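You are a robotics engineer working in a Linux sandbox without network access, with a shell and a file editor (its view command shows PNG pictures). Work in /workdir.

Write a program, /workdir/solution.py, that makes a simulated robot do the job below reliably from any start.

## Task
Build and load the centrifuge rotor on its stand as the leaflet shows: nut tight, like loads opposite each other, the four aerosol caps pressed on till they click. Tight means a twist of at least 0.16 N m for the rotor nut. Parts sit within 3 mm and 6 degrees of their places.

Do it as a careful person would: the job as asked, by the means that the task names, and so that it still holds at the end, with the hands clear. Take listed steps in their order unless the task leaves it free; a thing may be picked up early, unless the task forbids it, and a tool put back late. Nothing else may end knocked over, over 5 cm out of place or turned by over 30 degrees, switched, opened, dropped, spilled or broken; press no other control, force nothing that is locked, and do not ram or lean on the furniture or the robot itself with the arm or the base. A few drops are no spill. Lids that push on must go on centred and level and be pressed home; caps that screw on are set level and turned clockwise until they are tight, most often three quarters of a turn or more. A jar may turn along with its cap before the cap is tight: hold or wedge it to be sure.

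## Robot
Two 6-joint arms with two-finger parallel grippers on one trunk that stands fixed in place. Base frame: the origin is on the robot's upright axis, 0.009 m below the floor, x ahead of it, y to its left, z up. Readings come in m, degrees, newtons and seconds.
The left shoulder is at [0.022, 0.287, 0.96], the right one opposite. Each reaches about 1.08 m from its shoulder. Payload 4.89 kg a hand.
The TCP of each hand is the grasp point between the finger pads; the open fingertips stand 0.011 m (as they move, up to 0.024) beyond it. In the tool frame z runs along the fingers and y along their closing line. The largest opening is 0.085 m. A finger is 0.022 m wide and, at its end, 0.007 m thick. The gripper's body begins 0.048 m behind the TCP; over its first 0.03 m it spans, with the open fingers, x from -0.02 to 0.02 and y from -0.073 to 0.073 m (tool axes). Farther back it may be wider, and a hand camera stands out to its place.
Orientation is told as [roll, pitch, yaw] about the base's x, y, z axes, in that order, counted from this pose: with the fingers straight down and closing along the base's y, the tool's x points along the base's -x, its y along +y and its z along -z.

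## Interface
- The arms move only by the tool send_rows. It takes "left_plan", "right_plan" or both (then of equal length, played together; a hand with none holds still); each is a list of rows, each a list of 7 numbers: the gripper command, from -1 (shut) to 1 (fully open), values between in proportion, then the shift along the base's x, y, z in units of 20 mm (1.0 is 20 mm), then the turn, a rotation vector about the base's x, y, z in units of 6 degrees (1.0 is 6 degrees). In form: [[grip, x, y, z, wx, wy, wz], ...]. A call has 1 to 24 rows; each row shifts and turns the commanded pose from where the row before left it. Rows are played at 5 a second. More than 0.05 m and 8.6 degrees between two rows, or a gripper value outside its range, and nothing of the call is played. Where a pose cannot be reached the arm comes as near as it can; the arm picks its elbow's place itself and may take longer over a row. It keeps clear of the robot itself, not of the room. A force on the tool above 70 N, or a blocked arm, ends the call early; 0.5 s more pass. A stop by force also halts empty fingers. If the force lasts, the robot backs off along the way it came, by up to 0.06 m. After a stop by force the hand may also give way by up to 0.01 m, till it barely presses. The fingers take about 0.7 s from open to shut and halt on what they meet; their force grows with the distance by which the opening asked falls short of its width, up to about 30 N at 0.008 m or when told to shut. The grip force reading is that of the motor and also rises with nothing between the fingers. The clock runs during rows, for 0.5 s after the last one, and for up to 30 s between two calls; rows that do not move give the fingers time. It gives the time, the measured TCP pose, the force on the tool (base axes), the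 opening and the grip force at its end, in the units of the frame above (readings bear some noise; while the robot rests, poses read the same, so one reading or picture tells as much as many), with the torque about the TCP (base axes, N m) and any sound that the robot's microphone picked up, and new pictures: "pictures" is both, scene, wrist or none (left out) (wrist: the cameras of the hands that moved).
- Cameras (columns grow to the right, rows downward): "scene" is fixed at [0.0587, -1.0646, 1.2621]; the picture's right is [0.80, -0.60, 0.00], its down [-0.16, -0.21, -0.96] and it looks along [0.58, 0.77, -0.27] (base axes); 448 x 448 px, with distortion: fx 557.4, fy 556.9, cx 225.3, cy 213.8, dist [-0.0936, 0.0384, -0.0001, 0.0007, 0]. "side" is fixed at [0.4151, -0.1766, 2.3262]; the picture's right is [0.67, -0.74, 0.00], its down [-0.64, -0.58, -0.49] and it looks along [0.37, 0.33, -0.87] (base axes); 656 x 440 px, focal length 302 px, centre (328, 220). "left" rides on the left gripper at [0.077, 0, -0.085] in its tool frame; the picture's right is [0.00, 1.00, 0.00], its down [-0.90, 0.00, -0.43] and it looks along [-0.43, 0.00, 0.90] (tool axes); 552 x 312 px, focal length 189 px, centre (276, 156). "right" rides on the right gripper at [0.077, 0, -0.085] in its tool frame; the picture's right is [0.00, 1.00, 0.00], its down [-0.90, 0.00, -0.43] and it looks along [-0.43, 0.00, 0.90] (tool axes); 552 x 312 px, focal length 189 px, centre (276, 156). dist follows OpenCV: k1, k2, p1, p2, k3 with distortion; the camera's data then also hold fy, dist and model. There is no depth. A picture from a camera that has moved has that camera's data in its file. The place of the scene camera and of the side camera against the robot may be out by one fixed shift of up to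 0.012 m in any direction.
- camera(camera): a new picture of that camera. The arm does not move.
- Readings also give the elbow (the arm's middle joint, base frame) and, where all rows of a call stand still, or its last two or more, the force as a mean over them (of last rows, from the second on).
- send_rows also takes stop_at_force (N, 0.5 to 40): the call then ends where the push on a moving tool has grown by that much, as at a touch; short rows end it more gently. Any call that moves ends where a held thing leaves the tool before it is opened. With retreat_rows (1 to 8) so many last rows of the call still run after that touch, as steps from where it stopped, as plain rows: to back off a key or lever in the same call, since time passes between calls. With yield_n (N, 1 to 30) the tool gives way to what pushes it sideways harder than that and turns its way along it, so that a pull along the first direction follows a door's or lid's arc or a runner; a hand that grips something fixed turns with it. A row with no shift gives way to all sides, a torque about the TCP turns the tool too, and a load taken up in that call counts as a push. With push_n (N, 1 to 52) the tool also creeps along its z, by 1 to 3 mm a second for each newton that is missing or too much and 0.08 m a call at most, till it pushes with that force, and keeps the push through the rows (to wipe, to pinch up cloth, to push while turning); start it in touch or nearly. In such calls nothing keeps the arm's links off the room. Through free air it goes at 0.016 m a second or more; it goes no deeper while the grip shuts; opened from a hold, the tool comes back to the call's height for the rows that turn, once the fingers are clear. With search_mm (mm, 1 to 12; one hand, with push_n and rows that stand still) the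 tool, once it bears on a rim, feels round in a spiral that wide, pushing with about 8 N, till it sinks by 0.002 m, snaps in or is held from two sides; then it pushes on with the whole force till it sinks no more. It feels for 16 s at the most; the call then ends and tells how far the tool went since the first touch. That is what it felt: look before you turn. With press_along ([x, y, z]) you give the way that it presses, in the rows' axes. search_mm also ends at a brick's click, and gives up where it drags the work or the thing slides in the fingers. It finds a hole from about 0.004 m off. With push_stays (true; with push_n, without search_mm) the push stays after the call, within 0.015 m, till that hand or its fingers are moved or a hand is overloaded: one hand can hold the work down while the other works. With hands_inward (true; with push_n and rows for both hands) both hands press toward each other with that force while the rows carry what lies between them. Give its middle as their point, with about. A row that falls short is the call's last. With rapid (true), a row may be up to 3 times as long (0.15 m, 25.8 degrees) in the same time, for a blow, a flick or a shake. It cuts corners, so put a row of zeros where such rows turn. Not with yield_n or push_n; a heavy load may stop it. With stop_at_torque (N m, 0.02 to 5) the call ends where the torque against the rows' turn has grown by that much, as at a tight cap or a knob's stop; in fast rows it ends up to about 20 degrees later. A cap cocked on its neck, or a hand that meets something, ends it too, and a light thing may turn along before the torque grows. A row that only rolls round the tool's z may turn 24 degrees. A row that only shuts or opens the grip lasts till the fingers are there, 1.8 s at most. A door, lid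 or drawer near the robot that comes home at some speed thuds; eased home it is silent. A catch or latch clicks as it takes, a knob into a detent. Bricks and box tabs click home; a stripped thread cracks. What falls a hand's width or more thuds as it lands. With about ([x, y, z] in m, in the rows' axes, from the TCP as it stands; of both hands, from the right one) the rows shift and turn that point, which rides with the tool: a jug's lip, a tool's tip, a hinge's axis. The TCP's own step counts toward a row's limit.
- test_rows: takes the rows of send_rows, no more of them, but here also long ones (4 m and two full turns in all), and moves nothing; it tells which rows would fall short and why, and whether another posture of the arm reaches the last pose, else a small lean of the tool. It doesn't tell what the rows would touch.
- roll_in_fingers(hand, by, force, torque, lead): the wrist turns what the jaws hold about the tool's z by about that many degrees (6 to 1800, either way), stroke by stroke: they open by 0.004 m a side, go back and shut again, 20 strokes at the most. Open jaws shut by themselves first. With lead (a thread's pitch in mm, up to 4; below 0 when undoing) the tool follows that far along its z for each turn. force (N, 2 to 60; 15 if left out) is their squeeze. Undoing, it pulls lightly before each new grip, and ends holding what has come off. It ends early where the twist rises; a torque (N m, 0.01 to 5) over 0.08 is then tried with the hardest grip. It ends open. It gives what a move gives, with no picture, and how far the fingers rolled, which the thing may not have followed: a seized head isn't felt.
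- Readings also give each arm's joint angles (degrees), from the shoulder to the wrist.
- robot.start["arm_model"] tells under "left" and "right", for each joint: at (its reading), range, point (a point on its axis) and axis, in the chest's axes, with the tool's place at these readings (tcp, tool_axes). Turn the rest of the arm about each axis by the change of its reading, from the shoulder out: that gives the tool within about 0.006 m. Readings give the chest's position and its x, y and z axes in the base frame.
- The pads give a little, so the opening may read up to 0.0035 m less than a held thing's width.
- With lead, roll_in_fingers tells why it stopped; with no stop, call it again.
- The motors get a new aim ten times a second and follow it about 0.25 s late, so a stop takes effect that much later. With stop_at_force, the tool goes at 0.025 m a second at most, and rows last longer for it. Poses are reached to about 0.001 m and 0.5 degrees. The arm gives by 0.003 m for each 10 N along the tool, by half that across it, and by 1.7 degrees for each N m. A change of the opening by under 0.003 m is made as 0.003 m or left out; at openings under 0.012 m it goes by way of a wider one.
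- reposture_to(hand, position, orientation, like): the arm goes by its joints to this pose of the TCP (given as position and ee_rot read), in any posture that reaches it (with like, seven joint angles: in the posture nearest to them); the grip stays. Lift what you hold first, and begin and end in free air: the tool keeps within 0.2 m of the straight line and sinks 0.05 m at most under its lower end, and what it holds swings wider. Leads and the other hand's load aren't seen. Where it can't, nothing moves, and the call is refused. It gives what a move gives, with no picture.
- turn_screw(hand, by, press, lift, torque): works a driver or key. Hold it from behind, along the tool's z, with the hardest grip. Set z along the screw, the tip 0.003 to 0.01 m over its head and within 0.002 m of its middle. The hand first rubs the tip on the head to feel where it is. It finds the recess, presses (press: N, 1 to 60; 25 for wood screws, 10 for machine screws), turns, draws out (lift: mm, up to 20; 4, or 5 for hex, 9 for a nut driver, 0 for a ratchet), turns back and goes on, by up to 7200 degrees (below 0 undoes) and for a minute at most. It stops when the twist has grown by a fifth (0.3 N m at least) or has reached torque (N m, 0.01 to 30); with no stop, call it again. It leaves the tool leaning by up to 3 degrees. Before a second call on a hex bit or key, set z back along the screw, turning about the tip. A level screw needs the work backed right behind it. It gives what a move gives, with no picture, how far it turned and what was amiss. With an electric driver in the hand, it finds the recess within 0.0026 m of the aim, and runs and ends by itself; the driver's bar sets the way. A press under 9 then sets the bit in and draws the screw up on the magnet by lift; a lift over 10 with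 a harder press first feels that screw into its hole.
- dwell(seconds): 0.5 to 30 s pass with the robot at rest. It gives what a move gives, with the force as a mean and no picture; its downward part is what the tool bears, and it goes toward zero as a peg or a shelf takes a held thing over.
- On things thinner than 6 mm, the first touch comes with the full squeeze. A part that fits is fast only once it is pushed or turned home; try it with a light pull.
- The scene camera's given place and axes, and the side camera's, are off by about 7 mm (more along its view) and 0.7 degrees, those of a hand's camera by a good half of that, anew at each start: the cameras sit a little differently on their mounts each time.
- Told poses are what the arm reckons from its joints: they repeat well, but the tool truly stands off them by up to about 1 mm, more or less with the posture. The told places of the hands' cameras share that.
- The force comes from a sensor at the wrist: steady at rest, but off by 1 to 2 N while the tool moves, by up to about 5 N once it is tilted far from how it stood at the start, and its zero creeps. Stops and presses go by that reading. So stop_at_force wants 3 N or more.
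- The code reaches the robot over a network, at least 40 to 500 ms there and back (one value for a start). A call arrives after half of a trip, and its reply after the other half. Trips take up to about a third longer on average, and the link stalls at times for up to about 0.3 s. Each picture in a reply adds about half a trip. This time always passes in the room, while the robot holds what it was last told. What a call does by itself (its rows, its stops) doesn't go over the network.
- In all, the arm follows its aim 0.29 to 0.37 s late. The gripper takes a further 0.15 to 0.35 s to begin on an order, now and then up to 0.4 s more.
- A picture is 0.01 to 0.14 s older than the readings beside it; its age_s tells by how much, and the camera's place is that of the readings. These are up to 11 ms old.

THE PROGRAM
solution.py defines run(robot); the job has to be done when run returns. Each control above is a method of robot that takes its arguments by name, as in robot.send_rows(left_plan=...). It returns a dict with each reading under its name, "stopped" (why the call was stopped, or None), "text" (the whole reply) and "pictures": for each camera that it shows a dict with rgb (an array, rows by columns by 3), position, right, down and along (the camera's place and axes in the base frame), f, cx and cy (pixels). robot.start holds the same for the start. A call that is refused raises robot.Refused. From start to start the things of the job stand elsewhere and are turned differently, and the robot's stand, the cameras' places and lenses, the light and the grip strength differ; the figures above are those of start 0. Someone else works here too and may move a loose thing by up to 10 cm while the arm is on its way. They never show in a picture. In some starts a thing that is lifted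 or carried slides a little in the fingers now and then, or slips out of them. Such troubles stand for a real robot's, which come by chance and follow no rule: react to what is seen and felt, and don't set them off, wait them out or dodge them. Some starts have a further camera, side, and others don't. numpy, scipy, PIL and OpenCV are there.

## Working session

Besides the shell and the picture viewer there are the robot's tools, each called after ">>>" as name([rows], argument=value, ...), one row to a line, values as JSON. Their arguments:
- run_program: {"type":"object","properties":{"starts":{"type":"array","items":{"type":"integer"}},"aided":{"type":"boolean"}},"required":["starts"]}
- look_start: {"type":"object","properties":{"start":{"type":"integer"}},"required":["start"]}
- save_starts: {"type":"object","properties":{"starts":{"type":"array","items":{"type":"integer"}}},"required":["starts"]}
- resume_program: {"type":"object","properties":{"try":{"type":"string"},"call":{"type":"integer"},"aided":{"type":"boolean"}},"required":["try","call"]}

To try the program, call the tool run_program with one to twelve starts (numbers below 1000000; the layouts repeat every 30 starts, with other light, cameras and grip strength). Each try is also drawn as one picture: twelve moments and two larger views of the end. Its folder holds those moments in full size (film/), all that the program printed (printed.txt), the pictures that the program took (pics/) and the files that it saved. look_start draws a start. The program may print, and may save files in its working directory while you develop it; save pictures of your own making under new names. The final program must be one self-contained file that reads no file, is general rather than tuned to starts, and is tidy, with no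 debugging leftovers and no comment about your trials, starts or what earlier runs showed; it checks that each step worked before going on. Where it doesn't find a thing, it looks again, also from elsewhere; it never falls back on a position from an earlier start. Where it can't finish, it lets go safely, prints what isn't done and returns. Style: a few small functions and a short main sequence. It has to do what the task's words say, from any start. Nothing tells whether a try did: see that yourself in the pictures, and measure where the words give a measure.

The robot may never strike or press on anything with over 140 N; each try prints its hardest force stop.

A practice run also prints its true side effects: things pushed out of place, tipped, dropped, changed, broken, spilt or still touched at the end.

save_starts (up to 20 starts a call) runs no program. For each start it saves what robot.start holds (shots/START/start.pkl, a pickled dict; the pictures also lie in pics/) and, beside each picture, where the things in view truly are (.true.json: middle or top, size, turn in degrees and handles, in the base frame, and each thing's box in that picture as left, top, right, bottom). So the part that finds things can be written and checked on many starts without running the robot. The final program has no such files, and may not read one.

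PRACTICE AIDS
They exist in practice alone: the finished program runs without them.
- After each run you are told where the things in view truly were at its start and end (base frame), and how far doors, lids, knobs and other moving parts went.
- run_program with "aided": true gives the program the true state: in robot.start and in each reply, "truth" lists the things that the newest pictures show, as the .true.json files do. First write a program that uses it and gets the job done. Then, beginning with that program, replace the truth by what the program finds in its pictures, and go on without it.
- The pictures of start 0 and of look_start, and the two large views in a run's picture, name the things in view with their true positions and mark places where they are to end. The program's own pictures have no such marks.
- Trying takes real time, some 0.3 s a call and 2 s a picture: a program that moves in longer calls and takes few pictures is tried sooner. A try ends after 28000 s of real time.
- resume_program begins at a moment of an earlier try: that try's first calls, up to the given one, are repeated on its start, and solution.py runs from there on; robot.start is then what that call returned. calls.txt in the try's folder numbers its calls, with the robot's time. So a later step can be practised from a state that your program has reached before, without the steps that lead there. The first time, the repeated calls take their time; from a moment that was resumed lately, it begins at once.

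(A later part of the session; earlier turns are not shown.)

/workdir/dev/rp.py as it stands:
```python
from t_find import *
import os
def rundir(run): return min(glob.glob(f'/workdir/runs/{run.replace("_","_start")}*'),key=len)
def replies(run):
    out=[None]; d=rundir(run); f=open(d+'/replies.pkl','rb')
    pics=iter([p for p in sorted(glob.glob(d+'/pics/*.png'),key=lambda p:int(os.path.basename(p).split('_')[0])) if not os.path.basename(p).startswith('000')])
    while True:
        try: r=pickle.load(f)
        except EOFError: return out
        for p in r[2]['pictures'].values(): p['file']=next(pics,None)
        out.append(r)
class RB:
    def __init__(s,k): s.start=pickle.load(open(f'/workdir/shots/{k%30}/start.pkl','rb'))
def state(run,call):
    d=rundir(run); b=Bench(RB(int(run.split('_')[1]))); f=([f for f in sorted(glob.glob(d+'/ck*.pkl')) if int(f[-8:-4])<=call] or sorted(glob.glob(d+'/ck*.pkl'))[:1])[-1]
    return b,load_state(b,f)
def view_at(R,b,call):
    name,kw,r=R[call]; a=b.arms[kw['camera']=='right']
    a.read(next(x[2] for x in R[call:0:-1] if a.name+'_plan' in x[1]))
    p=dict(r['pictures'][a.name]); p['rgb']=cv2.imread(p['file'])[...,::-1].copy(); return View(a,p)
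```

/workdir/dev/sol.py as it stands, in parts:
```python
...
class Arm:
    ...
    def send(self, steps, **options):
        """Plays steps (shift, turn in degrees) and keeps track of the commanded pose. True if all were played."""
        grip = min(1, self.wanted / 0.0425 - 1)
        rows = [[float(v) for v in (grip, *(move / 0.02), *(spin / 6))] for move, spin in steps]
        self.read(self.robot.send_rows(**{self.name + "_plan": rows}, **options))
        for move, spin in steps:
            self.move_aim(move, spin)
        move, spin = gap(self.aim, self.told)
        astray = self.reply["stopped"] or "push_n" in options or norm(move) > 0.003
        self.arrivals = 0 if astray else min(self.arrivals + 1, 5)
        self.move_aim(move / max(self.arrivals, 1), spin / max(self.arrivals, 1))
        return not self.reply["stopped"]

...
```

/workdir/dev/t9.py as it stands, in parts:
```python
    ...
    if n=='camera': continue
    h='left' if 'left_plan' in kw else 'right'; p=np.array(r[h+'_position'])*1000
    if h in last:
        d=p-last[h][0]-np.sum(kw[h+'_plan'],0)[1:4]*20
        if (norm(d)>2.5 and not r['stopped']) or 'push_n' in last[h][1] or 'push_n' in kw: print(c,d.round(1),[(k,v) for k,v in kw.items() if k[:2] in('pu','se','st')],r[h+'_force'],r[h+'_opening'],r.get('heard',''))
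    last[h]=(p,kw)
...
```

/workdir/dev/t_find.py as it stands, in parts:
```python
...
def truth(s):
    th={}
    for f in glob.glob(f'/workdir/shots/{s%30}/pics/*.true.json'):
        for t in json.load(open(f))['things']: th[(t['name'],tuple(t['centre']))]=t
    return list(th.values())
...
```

```bash
cd /workdir && ls view | head -50; ls runs/003_start3 runs/004_start0 runs/005_start0 | head -80; cat dev/show.py; cat dev/t_find.py | head -40
```

```text
a.png
b.png
runs/003_start3:
pics

runs/004_start0:
buck1.pkl
buck2.pkl
calls.txt
cap1.pkl
cap2.pkl
cross1.pkl
cross2.pkl
film
film.png
leaf1.pkl
leaf2.pkl
leaf3.pkl
nut1.pkl
pics
printed.txt
solution.py
stand1.pkl
stand2.pkl
tubes.pkl

runs/005_start0:
B11.pkl
B12.pkl
B13.pkl
C10.pkl
C7.pkl
C8.pkl
C9.pkl
G0.pkl
G1.pkl
G2.pkl
G3.pkl
G4.pkl
L0.pkl
L1.pkl
L2.pkl
L3.pkl
L4.pkl
L5.pkl
L6.pkl
R0.pkl
R1.pkl
R2.pkl
R3.pkl
R4.pkl
calls.txt
cross3.pkl
cross4.pkl
film
film.png
half.pkl
nut2.pkl
pics
printed.txt
red.pkl
shut.pkl
solution.py
stand3.pkl
tubes2.pkl
yel.pkl
import sys,pickle,numpy as np,cv2
from PIL import Image
def sheet(ims,cols,scale,out='/workdir/view/a.png'):
    ims=[cv2.resize(i,None,fx=scale,fy=scale,interpolation=cv2.INTER_CUBIC) for i in ims]
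    h=max(i.shape[0] for i in ims);w=max(i.shape[1] for i in ims)
    W=np.zeros((h*((len(ims)+cols-1)//cols),w*cols,3),np.uint8)
    for k,i in enumerate(ims): W[k//cols*h:k//cols*h+i.shape[0],k%cols*w:k%cols*w+i.shape[1]]=i
    Image.fromarray(W).save(out)
if __name__=='__main__':
    run,cols,scale,crop=sys.argv[1],int(sys.argv[2]),float(sys.argv[3]),eval(sys.argv[4])
    ims=[]
    for n in sys.argv[5:]:
        g=1.0
        if ':' in n: n,g=n.split(':');g=float(g)
        im=pickle.load(open(f'{run}/{n}.pkl','rb'))['rgb'] if not n.endswith('png') else np.array(Image.open(f'{run}/{n}').convert('RGB'))
        im=(255*(im/255.)**g).astype(np.uint8)
        ims.append(im[crop[1]:crop[3],crop[0]:crop[2]])
    sheet(ims,cols,scale)
from sol import *
import sol, sys, json, glob
from show import sheet
class FakeArm:
    def __init__(s): s.mount=np.eye(4); s.origin=np.array([0,0,0.74])
def truth(s):
    th={}
    for f in glob.glob(f'/workdir/shots/{s%30}/pics/*.true.json'):
        for t in json.load(open(f))['things']: th[(t['name'],tuple(t['centre']))]=t
    return list(th.values())
def draw(v,parts,scale=2,things=None):
    im=cv2.resize(v.rgb,None,fx=scale,fy=scale,interpolation=cv2.INTER_CUBIC)
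    for o in outlines([v],parts,parts if things is None else things,most=1000):
        for p in (o.trace()[0]+.5)*scale-.5: cv2.circle(im,(int(p[0]*16),int(p[1]*16)),9,(0,255,0),-1,cv2.LINE_AA,4)
    return im
def loadviews(s):
    arms=[FakeArm(),FakeArm()]; views=[]
    for a,h in zip(arms,'lr'):
        for k in range(7):
            pic=pickle.load(open(f'/workdir/runs/008_start{s}/{h}{k}.pkl','rb'))
            a.opening=pic['opening']; a.told=shift(pic['p']); a.told[:3,:3]=pic['R']
            views.append(View(a,pic))
    return arms,views
if __name__=='__main__':
  for s in map(int,sys.argv[1:]):
    arms,views=loadviews(s); t0=time.process_time()
    marks=[rough_match(views,k,spot) for k in (STAND,CROSS,*ADAPTERS) for spot in colour_spots(views,k,k.upright,STOCK[k])]
    t1=time.process_time()
    sup=calibrate(arms,views,marks,(14,8,4,3)); sup2=calibrate(arms,views,marks,(3,2,1.5))
    note('==',s,'sup',sup,sup2,'t',t1-t0,time.process_time()-t1,truth(s)[0]['foot_top_z'][0])
    for a in arms: note(gap(np.eye(4),a.mount)[0],list(gap(np.eye(4),a.mount)[1].round(2).tolist()),a.origin)
    things=[]; sc=[]
    sol.note=lambda *a: sc.append(a[2] if a[0]=='match' else a[1].round(2))
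    for k,n in STOCK.items():
        t0=time.process_time(); sc.clear()
        f=find(views,k,k.rests[:1],n,things); things+=f; err=[]
        for p in f:
            if k is CAP: mouth_evidence(views,p,things)
            elif k is not NUT:
                t=min(truth(s),key=lambda t:norm(t['centre'][:2]-p.middle[:2])); per=360/k.folds if k.folds else 1e-6
```

```bash
cd /workdir/dev && python show.py /workdir/runs/004_start0 1 2.4 "(0,0,552,312)" leaf1 leaf2
```

```text
(no output)
```

View /workdir/view/a.png

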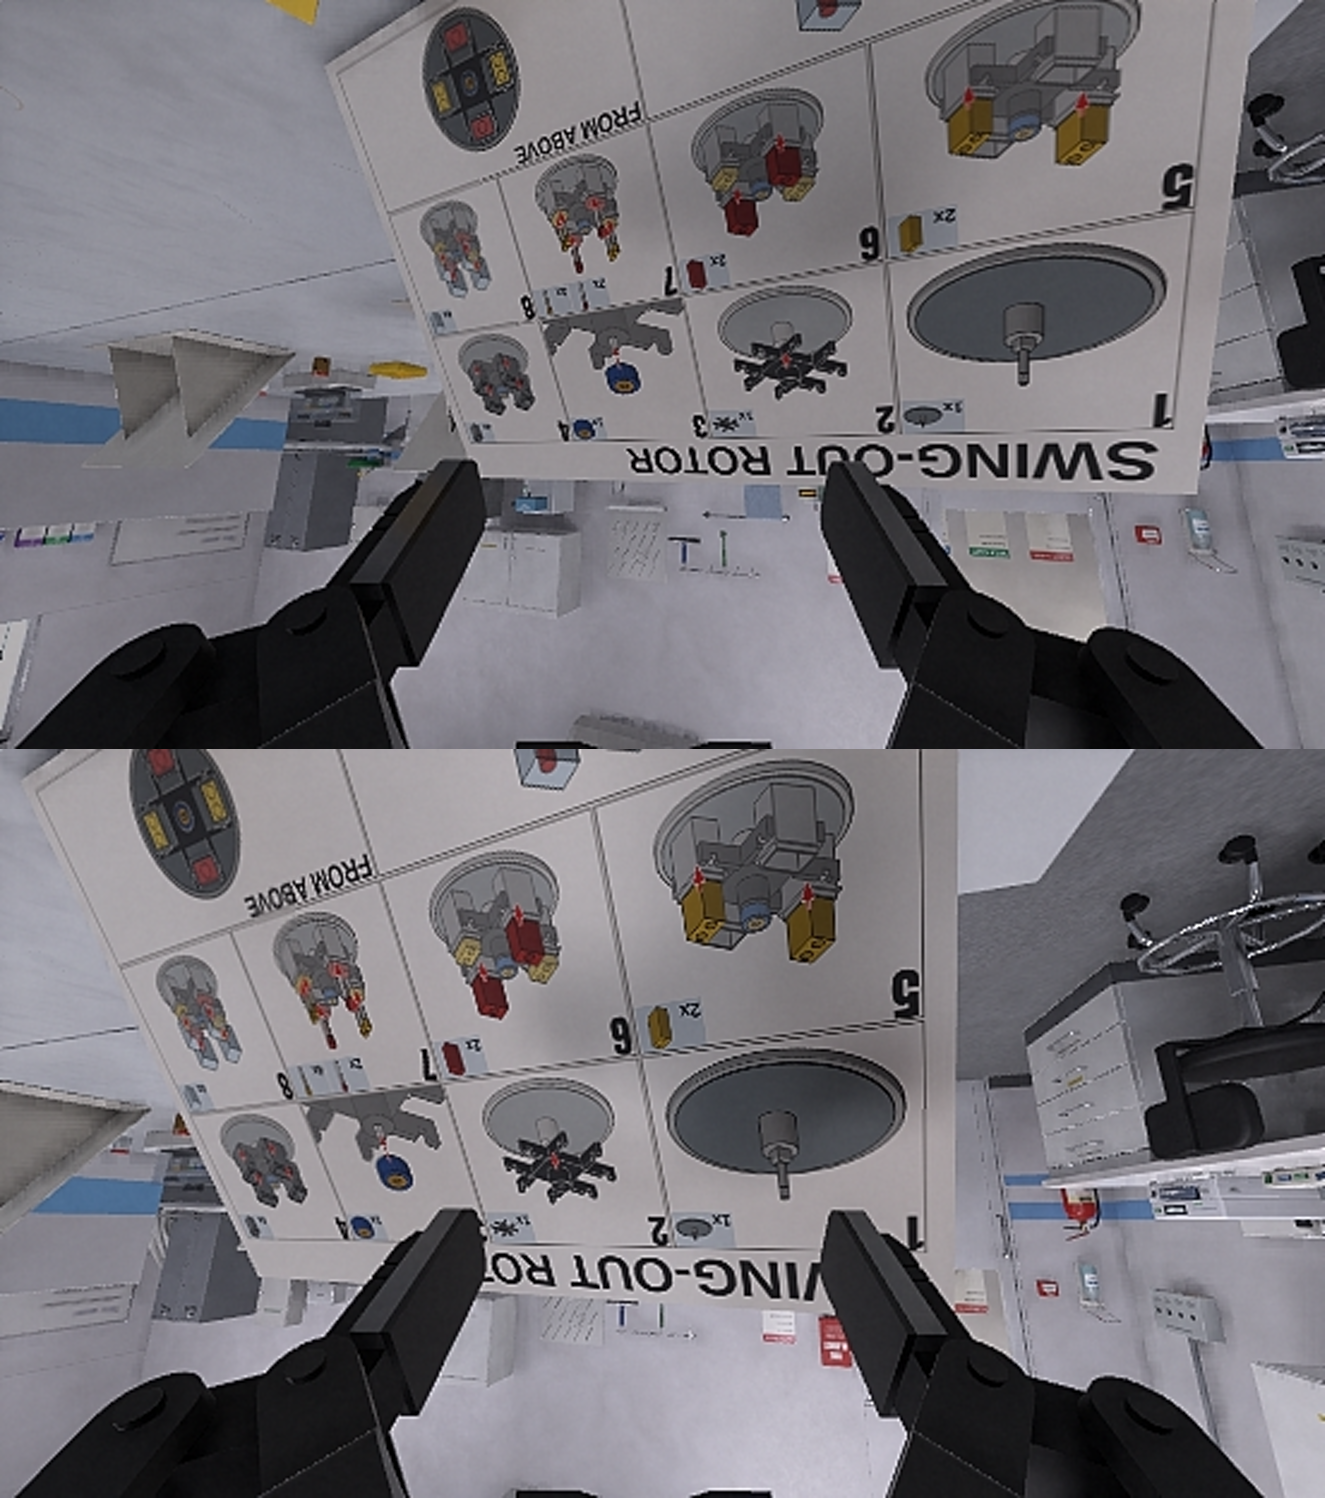

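```bash
cd /workdir/dev && python - <<'E'
from t_find import *
for k in (0,1,2):
    seen=set()
    for t in truth(k):
        if t['name'] not in seen: seen.add(t['name']); print(k,{a:b for a,b in t.items() if a not in('box',)})
    if k==0: continue
E
cat ../runs/010_start1/printed.txt | tail -5; grep -E "calibrated|lowered|eased|seated|plan " ../runs/010_start1/log.txt | cut -d' ' -f3- | cut -c1-150 | head -90
```

```text
0 {'name': 'rotor stand', 'centre': [0.849, -0.04, 0.804], 'size': [0.216, 0.216, 0.11], 'yaw': -86.0, 'tilt': 0, 'foot_top_z': [0.749, 0.859]}
0 {'name': 'rotor cross', 'centre': [0.89, -0.305, 0.772], 'size': [0.176, 0.176, 0.046], 'yaw': -100.0, 'tilt': 0, 'foot_top_z': [0.749, 0.795]}
0 {'name': 'rotor bucket', 'centre': [0.933, 0.159, 0.786], 'size': [0.042, 0.07, 0.074], 'yaw': -90.0, 'tilt': 0, 'foot_top_z': [0.749, 0.823]}
0 {'name': 'yellow tube adapter', 'centre': [0.996, -0.015, 0.791], 'size': [0.029, 0.045, 0.083], 'yaw': 29.0, 'tilt': 0, 'foot_top_z': [0.749, 0.832]}
0 {'name': 'short yellow sample tube', 'centre': [0.727, -0.243, 0.795], 'size': [0.017, 0.017, 0.084], 'yaw': -86.0, 'tilt': 0, 'foot_top_z': [0.753, 0.837]}
0 {'name': 'red tube adapter', 'centre': [0.66, 0.097, 0.791], 'size': [0.029, 0.045, 0.083], 'yaw': 141.0, 'tilt': 0, 'foot_top_z': [0.749, 0.832]}
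0 {'name': 'long red sample tube', 'centre': [0.732, -0.319, 0.808], 'size': [0.02, 0.02, 0.109], 'yaw': -86.0, 'tilt': 0, 'foot_top_z': [0.753, 0.862]}
1 {'name': 'rotor stand', 'centre': [0.889, -0.026, 0.793], 'size': [0.216, 0.216, 0.11], 'yaw': -89.0, 'tilt': 0, 'foot_top_z': [0.738, 0.847]}
1 {'name': 'rotor cross', 'centre': [0.912, -0.339, 0.761], 'size': [0.176, 0.176, 0.046], 'yaw': -161.0, 'tilt': 0, 'foot_top_z': [0.738, 0.784]}
1 {'name': 'rotor bucket', 'centre': [0.923, 0.153, 0.775], 'size': [0.042, 0.07, 0.074], 'yaw': -105.0, 'tilt': 0, 'foot_top_z': [0.738, 0.812]}
1 {'name': 'yellow tube adapter', 'centre': [0.694, 0.111, 0.779], 'size': [0.029, 0.045, 0.083], 'yaw': 54.0, 'tilt': 0, 'foot_top_z': [0.738, 0.821]}
1 {'name': 'short yellow sample tube', 'centre': [0.758, -0.224, 0.784], 'size': [0.017, 0.017, 0.084], 'yaw': -89.0, 'tilt': 0, 'foot_top_z': [0.742, 0.826]}
1 {'name': 'red tube adapter', 'centre': [0.736, -0.1, 0.779], 'size': [0.029, 0.045, 0.083], 'yaw': 30.0, 'tilt': 0, 'foot_top_z': [0.738, 0.821]}
1 {'name': 'long red sample tube', 'centre': [0.76, -0.3, 0.796], 'size': [0.02, 0.02, 0.109], 'yaw': -89.0, 'tilt': 0, 'foot_top_z': [0.742, 0.851]}
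2 {'name': 'rotor stand', 'centre': [0.879, 0.032, 0.786], 'size': [0.216, 0.216, 0.11], 'yaw': -87.0, 'tilt': 0, 'foot_top_z': [0.731, 0.841]}
2 {'name': 'rotor cross', 'centre': [0.915, -0.226, 0.754], 'size': [0.176, 0.176, 0.046], 'yaw': -125.0, 'tilt': 0, 'foot_top_z': [0.731, 0.777]}
2 {'name': 'rotor bucket', 'centre': [0.843, 0.279, 0.768], 'size': [0.042, 0.07, 0.074], 'yaw': -25.0, 'tilt': 0, 'foot_top_z': [0.731, 0.805]}
2 {'name': 'yellow tube adapter', 'centre': [0.659, 0.318, 0.772], 'size': [0.029, 0.045, 0.083], 'yaw': -132.0, 'tilt': 0, 'foot_top_z': [0.731, 0.814]}
2 {'name': 'short yellow sample tube', 'centre': [0.733, -0.154, 0.777], 'size': [0.017, 0.017, 0.084], 'yaw': -88.0, 'tilt': 0, 'foot_top_z': [0.735, 0.819]}
2 {'name': 'red tube adapter', 'centre': [0.831, 0.191, 0.772], 'size': [0.029, 0.045, 0.083], 'yaw': 34.0, 'tilt': 0, 'foot_top_z': [0.731, 0.814]}
2 {'name': 'long red sample tube', 'centre': [0.736, -0.23, 0.789], 'size': [0.02, 0.02, 0.109], 'yaw': -88.0, 'tilt': 0, 'foot_top_z': [0.735, 0.844]}
    ~~~~~^^^^^^^^^^^^^^^^^^^
  File "solution.py", line 1238, in bring
    raise Trouble(f"the {kind.name} doesn't go in")
<run_path>.Trouble: the cap doesn't go in

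calibrated 0.854 [ 3.3  3.3 -3.8] [ -0.1  -0.  736.1] [ 1.9 -1.4 -0.1] [  0.1   0.  736.1] []
plan cross 3.5 right (np.float64(0.035), 10) [ 912.7 -340.3    0. ] [889.9 -26.7  50. ] True
lowered [ 0.7  0.  -0.1] [-0.0, 0.0, 0.3]
[6] seated cross 0.66
plan nut 3.67 right (np.float64(0.033), 10) [ 814.7 -197.1    0. ] [889.7 -27.1 103.5] True
lowered [0.3 0.1 7.5] [0.1, 0.2, 0.2]
[11] seated nut 0.624
plan bucket 4.47 left (np.float64(0.058), 30) [675.6 316.1   0. ] [961.5 -26.   16.2] True
lowered [ 0.8  0.9 58.2] [0.2, -0.0, 0.0]
eased [-1.2 -0.7  0.9] [-0.4, 1.2, 0.1]
[16] seated bucket 0.598
plan bucket 3.79 left (np.float64(0.041600000000000005), 10) [853.3 348.7   0. ] [888.2  45.2  16.2] True
lowered [-0.2 -0.1  2.2] [-0.1, 0.1, 0.2]
[21] seated bucket 0.774
plan bucket 4.5 left (np.float64(0.041600000000000005), 30) [923.4 152.1   0. ] [890.1 -99.2  16.2] True
lowered [-0.4  0.2  2.3] [0.2, 0.2, -0.1]
[26] seated bucket 0.643
plan bucket 3.82 left (np.float64(0.058), 10) [975.7 259.8   0. ] [817.2 -27.   16.2] True
lowered [-0.1  0.7  2.8] [0.3, -0.1, -0.1]
[31] seated bucket 0.801
plan yellow adapter 3.73 left (np.float64(0.0287), 10) [694.1 110.3   0. ] [889.1  45.3  23.2] True
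lowered [ 0.  -0.5  7.8] [-0.2, -0.0, 0.2]
[36] seated yellow adapter 0
plan yellow adapter 4.42 left (np.float64(0.0287), 30) [898.6 230.9   0. ] [890.3 -98.7  23.2] True
lowered [ 0.5 -0.3  8.6] [-0.2, 0.1, 0.1]
[41] seated yellow adapter 0
plan red adapter 4.3 right (np.float64(0.044700000000000004), 30) [ 735.9 -100.3    0. ] [961.7 -26.   23.2] True
lowered [ 0.  -0.   8.3] [-0.0, 0.3, 0.1]
[46] seated red adapter 0
plan red adapter 4.65 left (np.float64(0.0287), 30) [1030.9  170.2    0. ] [817.7 -27.3  23.2] True
lowered [ 0.2 -0.1  8.9] [0.2, -0.2, -0.0]
[51] seated red adapter 0
plan red tube 4.1 right (np.float64(0.0193), 30) [ 759.7 -300.8    4. ] [962.  -26.9  23.8] True
lowered [ 0.6 -0.1  7.8] [-0.1, -0.0, 0.2]
[56] seated red tube 0.431
plan yellow tube 3.77 left (np.float64(0.016300000000000002), 20) [ 758.1 -224.9    4. ] [900.7  45.1  48.8] True
lowered [ 0.6 -0.7  0.7] [-0.1, -0.3, 0.0]
[61] seated yellow tube 0.614
plan yellow tube 3.68 right (np.float64(0.016300000000000002), 20) [ 758.8 -262.8    4. ] [876.6  45.   48.8] True
lowered [0.6 0.2 1.1] [0.1, 0.0, -0.0]
[66] seated yellow tube 0.534
plan yellow tube 3.5 right (np.float64(0.016300000000000002), 10) [ 760.1 -338.9    4. ] [901.5 -98.2  48.8] True
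lowered [0.4 0.4 0.7] [-0.1, -0.1, 0.2]
[71] seated yellow tube 0.7
plan yellow tube 3.54 right (np.float64(0.016300000000000002), 10) [ 761.  -377.1    4. ] [878.  -99.2  48.8] True
lowered [ 0.7 -0.2  1.3] [0.1, 0.0, 0.2]
[76] seated yellow tube 0.637
plan red tube 3.26 right (np.float64(0.0193), 0) [ 762.  -415.4    4. ] [818.9 -27.3  23.8] True
lowered [ 0.3 -0.   7.9] [0.0, 0.1, 0.3]
[81] seated red tube 0.317
plan cap 5.18 left (np.float64(0.058), 40) [795.8 127.7   0. ] [962.8 -26.9  79.3] True
lowered [-0.4 -0.3  8.1] [0.1, -0.3, -0.1]
eased [-1.5 -0.8  2. ] [0.5, -0.4, -0.6]
lowered [-0.4 -0.6  8.1] [-0.0, 0.3, -0.0]
eased [-2.7 -0.6  1.8] [0.6, -0.2, -0.1]
[88] seated cap 0.641
plan cap 5.16 left (np.float64(0.058), -50) [743.3   9.1  21.1] [887.8  43.9  79.3] True
lowered [0.3 0.3 8.8] [-0.1, -0.1, -0.3]
eased [1.6 0.5 1.9] [0.4, -0.4, -0.3]
[93] seated cap 0.427
plan cap 8.53 left (np.float64(0.058), 50) [722.1 355.5  21.1] [710.  70.   0.] False
lowered [ 0.  -0.5  1. ] [-0.0, -0.1, -0.2]
plan cap 3.42 right (np.float64(0.042), 10) [710.1  69.5  -0. ] [888.8 -98.7  79.2] True
lowered [ 3.4 -0.3 51. ] [0.3, -0.9, -0.0]
lowered [ 1.   0.2 54.3] [0.1, 0.3, -0.2]
lowered [-0.2 -0.1 53.9] [0.0, 0.4, 0.3]
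lowered [ 0.3 -0.1 53.1] [0.2, 0.3, 0.1]
lowered [ 0.8 -0.9 53.7] [-0.1, -0.1, -0.1]
lowered [ 2.3  3.3 52.5] [-0.6, -1.2, -0.3]
```

```bash
cd /workdir/dev && cp -r src src_v1 && python - <<'E'
from rp import *
R=replies('010_1')
print({(repr(r[2].get('heard'))) for r in R[1:]})
print([k for k in R[324][2]])
for i,r in enumerate(R):
    if r and r[0]=='send_rows':
        h='left' if 'left_plan' in r[1] else 'right'
        rows=r[1][h+'_plan']
        if len(rows)==1 and rows[0][0]==-1 and not any(rows[0][1:]): print(round(r[2][h+'_opening']*1000,1),end=' ')
print(); print(R[334][2]['stopped'], R[334][2]['text'][-400:])
E
sed -n '/checkpoint call 47/,/checkpoint call 129/p' ../runs/010_start1/log.txt | cut -d' ' -f1,3- | cut -c1-200 | (head -32; echo ...; tail -22)
```

```text
{"'snap'", 'None'}
['stopped', 'text', 'taken', 'pictures']
34.8 33.6 34.0 33.6 33.1 32.9 33.6 34.0 34.0 33.6 32.9 33.1 33.6 34.0 33.6 33.1 33.1 33.1 58.0 42.0 42.0 58.0 29.3 28.8 45.1 28.8 19.6 16.3 16.3 16.3 16.3 19.6 58.8 58.8 58.8 42.8 
stopped in row 3 (left hand): it sank and bears again, or is held from two sides; the commanded pose is now the measured one ow: [-0.0009, -0.3751, 1.378]
left joints allow a turn about the tool's z of: [190.0, -150.0]
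the left tool went since the first touch: [-0.0013, -0.001, -0.0061]
chest position: [-0.0001, 0.0002, 0.9601]
chest axes: [[1.0, 0.0, 0.0001], [0.0, 1.0, 0.0], [-0.0001, 0.0, 1.0]]
stopped in row 3 (left hand): it sank and bears again, or is held from two sides; the commanded pose is now the measured one
80s == checkpoint call 47 nut
80s plan nut 3.67 right (np.float64(0.033), 10) [ 814.7 -197.1    0. ] [889.7 -27.1 103.5] True
83s   #48 r10  [ 832.6 -196.1  817.6] [-0.2, -10.0, 0.8] F [0.0, -0.2, 0.5] M [0.03, 0.03, 0.03] o 0.0456 0 
83s [7] pick nut [0.1 0.5 0. ] [0. 0. 0.] 0.811
84s   #50 r1  [ 813.2 -196.5  800. ] [-0.2, -10.1, 0.8] F [0.3, -0.3, -0.2] M [0.04, 0.06, 0.03] o 0.0456 0 
87s   #51 r1 {'stop_at_force': 4} [ 812.7 -196.5  764. ] [-0.2, -10.0, 0.8] F [-0.1, 0.0, 0.0] M [-0.02, 0.0, 0.02] o 0.0456 0 
88s   #52 r1  [ 812.7 -196.4  764.3] [-0.2, -10.0, 0.8] F [-0.1, 0.0, 0.5] M [0.0, 0.03, 0.02] o 0.0336 32.1 
92s   #53 r14  [872.6  25.2 888.8] [-0.1, -9.8, 16.0] F [0.5, 0.0, -0.4] M [0.0, 0.08, 0.03] o 0.0336 32 
94s   #55 r4  [887.4 -27.7 889.9] [-0.1, -9.8, 16.0] F [0.3, 0.3, -0.5] M [-0.03, 0.05, 0.01] o 0.0336 32 
94s hold 0.714 [-0.3 -0.3 -0. ] [0.0, 0.6, -0.0] 0.631 [-0.7 -0.2  0.8] [0.0, -1.9, -0.0]
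94s [8] held
94s [9] target stand [-0.3 -0.   0. ] [0.0, 0.0, 0.0] 0.679
97s   #57 r9 {'stop_at_force': 4} [887.3 -27.4 867.7] [0.0, -10.5, 16.0] F [0.7, 0.1, 0.6] M [0.02, 0.13, 0.02] o 0.0336 32 STOP row 9 (right hand): touch
97s lowered [0.3 0.1 7.5] [0.1, 0.2, 0.2]
97s stroke 14 right 152
99s   #58 r1  [887.2 -27.4 867.7] [0.0, -10.5, 16.0] F [0.7, -0.2, 0.1] M [0.02, 0.12, 0.02] o 0.0444 0.1 
100s   #59 r3  [896.7 -24.9 914.9] [0.0, -10.5, 16.0] F [-0.1, 0.5, -0.6] M [-0.07, 0.0, 0.0] o 0.0444 0 
103s   #61 r11  [890.1 -30.9 900.4] [0.1, -20.3, 98.7] F [1.0, -0.1, -0.9] M [0.08, 0.15, 0.06] o 0.0444 0.1 
105s   #62 r1 {'stop_at_force': 4} [889.7 -30.9 870.9] [0.1, -20.3, 98.6] F [0.8, 0.1, -0.1] M [0.01, 0.13, 0.06] o 0.0444 0 
107s   #63 r1  [889.8 -30.9 871. ] [0.1, -20.3, 98.6] F [1.5, -0.1, 0.0] M [0.03, 0.12, 0.06] o 0.034 32.1 
112s   #64 r18 {'stop_at_torque': 0.12} [886.4 -24.1 870.8] [-0.1, -20.1, -45.2] F [-0.6, -1.1, 0.0] M [0.13, -0.05, 0.08] o 0.034 31.7 
112s stroke True 144 0.007 [ -600. -1100.     0.] [130. -50.  80.]
113s   #65 r1  [886.4 -24.2 870.9] [-0.1, -20.2, -45.2] F [-0.2, -0.9, -0.1] M [0.09, -0.04, 0.04] o 0.0439 0 
118s   #66 r19  [889.8 -31.1 870.9] [-0.2, -19.9, 98.9] F [0.6, 0.1, -1.0] M [0.05, 0.11, 0.05] o 0.0439 0.1 
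119s   #67 r1  [889.7 -31.2 871. ] [-0.1, -19.9, 98.8] F [0.3, 0.0, -0.6] M [0.05, 0.14, 0.05] o 0.0336 32 
124s   #68 r18 {'stop_at_torque': 0.12} [886.3 -23.8 870.7] [-0.2, -20.0, -45.1] F [-4.3, 0.2, -0.1] M [0.06, 0.07, 0.04] o 0.0336 31.8 
124s stroke True 144 0.0065 [-4.3  0.2 -0.1] [60. 70. 40.]
125s   #69 r1  [886.5 -24.1 871.1] [-0.1, -20.0, -45.2] F [-0.5, -0.4, 0.1] M [0.04, -0.06, 0.03] o 0.0437 0 
130s   #70 r19  [890.3 -30.9 870.1] [0.1, -20.0, 99.0] F [0.7, 0.5, -0.7] M [-0.02, 0.12, 0.04] o 0.0437 0 
131s   #71 r1  [890.  -31.2 870.2] [0.2, -20.0, 99.0] F [-2.9, -0.4, -0.1] M [0.08, 0.14, 0.05] o 0.0331 31.9 
136s   #72 r18 {'stop_at_torque': 0.12} [886.1 -23.6 869.9] [-0.2, -20.0, -45.1] F [-3.6, 0.1, 0.1] M [0.11, 0.2, 0.06] o 0.0331 32 
136s stroke True 144 0.006 [-3.6  0.1  0.1] [110. 200.  60.]
...
260s stroke True 144 0.001 [-3.3  0.   0.3] [190. 200.  60.]
261s   #113 r1  [887.3 -24.7 865.3] [0.0, -20.1, -45.3] F [-0.4, -0.4, 0.5] M [0.06, -0.03, 0.02] o 0.0437 0.1 
266s   #114 r19  [890.5 -31.4 865. ] [0.0, -19.8, 99.1] F [1.4, -0.1, -0.1] M [0.04, 0.22, 0.07] o 0.0437 0.1 
268s   #115 r1  [890.  -31.5 864.9] [0.2, -19.8, 99.0] F [-0.3, -0.5, -0.5] M [0.06, 0.24, 0.06] o 0.0331 31.5 
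272s   #116 r18 {'stop_at_torque': 0.12} [886.1 -23.5 864.6] [-0.1, -20.1, -45.1] F [-3.0, 0.8, 0.1] M [0.08, 0.18, 0.04] o 0.0331 32.2 
272s stroke True 144 0.000501 [-3.   0.8  0.1] [ 80. 180.  40.]
273s   #117 r1  [886.9 -24.1 864.8] [-0.1, -20.1, -45.2] F [0.0, -0.5, 0.4] M [0.07, 0.03, 0.02] o 0.0439 0 
278s   #118 r19  [890.6 -31.3 864.6] [0.0, -20.0, 98.9] F [0.6, 0.3, -0.2] M [-0.02, 0.1, 0.04] o 0.0439 0 
279s   #119 r1  [890.1 -31.4 864.7] [0.2, -20.0, 98.8] F [-2.4, 0.4, 0.1] M [0.04, 0.11, 0.08] o 0.0331 32.1 
284s   #120 r18 {'stop_at_torque': 0.12} [885.6 -24.9 864.1] [0.1, -19.9, -26.3] F [-1.8, -0.4, -0.2] M [0.02, 0.02, -0.21] o 0.0331 31 STOP row 18 (right hand): the torque grew by the amount asked
284s stroke False 128 5.64e-05 [-1800.  -400.  -200.] [  20.   20. -210.]
285s   #121 r3  [885.6 -24.9 864.1] [0.1, -19.9, -25.9] F [-0.4, -1.0, 0.0] M [0.06, 0.01, -0.2] o 0.0331 31.8 
286s   #122 r1  [885.6 -24.9 864.1] [0.1, -19.9, -25.9] F [-0.2, -0.3, -0.4] M [0.03, -0.02, 0.02] o 0.0439 0.1 
290s   #123 r17  [889.9 -31.6 863.5] [-0.2, -20.0, 99.3] F [0.8, 0.1, -0.1] M [0.01, 0.14, 0.05] o 0.0439 0.1 
292s   #124 r1  [890.1 -31.8 863.5] [-0.2, -20.0, 99.1] F [1.6, 0.6, 0.2] M [-0.03, 0.15, 0.0] o 0.0331 31.9 
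294s   #125 r24 {'stop_at_torque': 0.25} [889.9 -31.8 863.5] [-0.1, -19.9, 96.2] F [0.6, -0.5, -0.6] M [0.05, 0.15, -0.19] o 0.0331 31.8 STOP row 4 (right hand): the torque grew by the amount asked
295s   #126 r3  [889.9 -31.8 863.5] [-0.1, -19.9, 96.2] F [0.2, -0.4, -0.3] M [0.05, 0.2, -0.18] o 0.0331 31.6 
297s   #127 r1  [889.9 -31.8 863.6] [-0.1, -19.9, 96.7] F [0.9, -0.1, -0.2] M [0.04, 0.14, 0.06] o 0.0439 0 
298s   #128 r3  [888.6 -22.3 912. ] [-0.1, -19.9, 96.7] F [1.1, -0.2, -0.6] M [0.08, 0.18, 0.06] o 0.0439 0 
298s [10] target stand [ 0.1 -0.1  0. ] [0.0, 0.0, 0.0] 0.692
298s [11] seated nut 0.624
298s == checkpoint call 129 bucket
```

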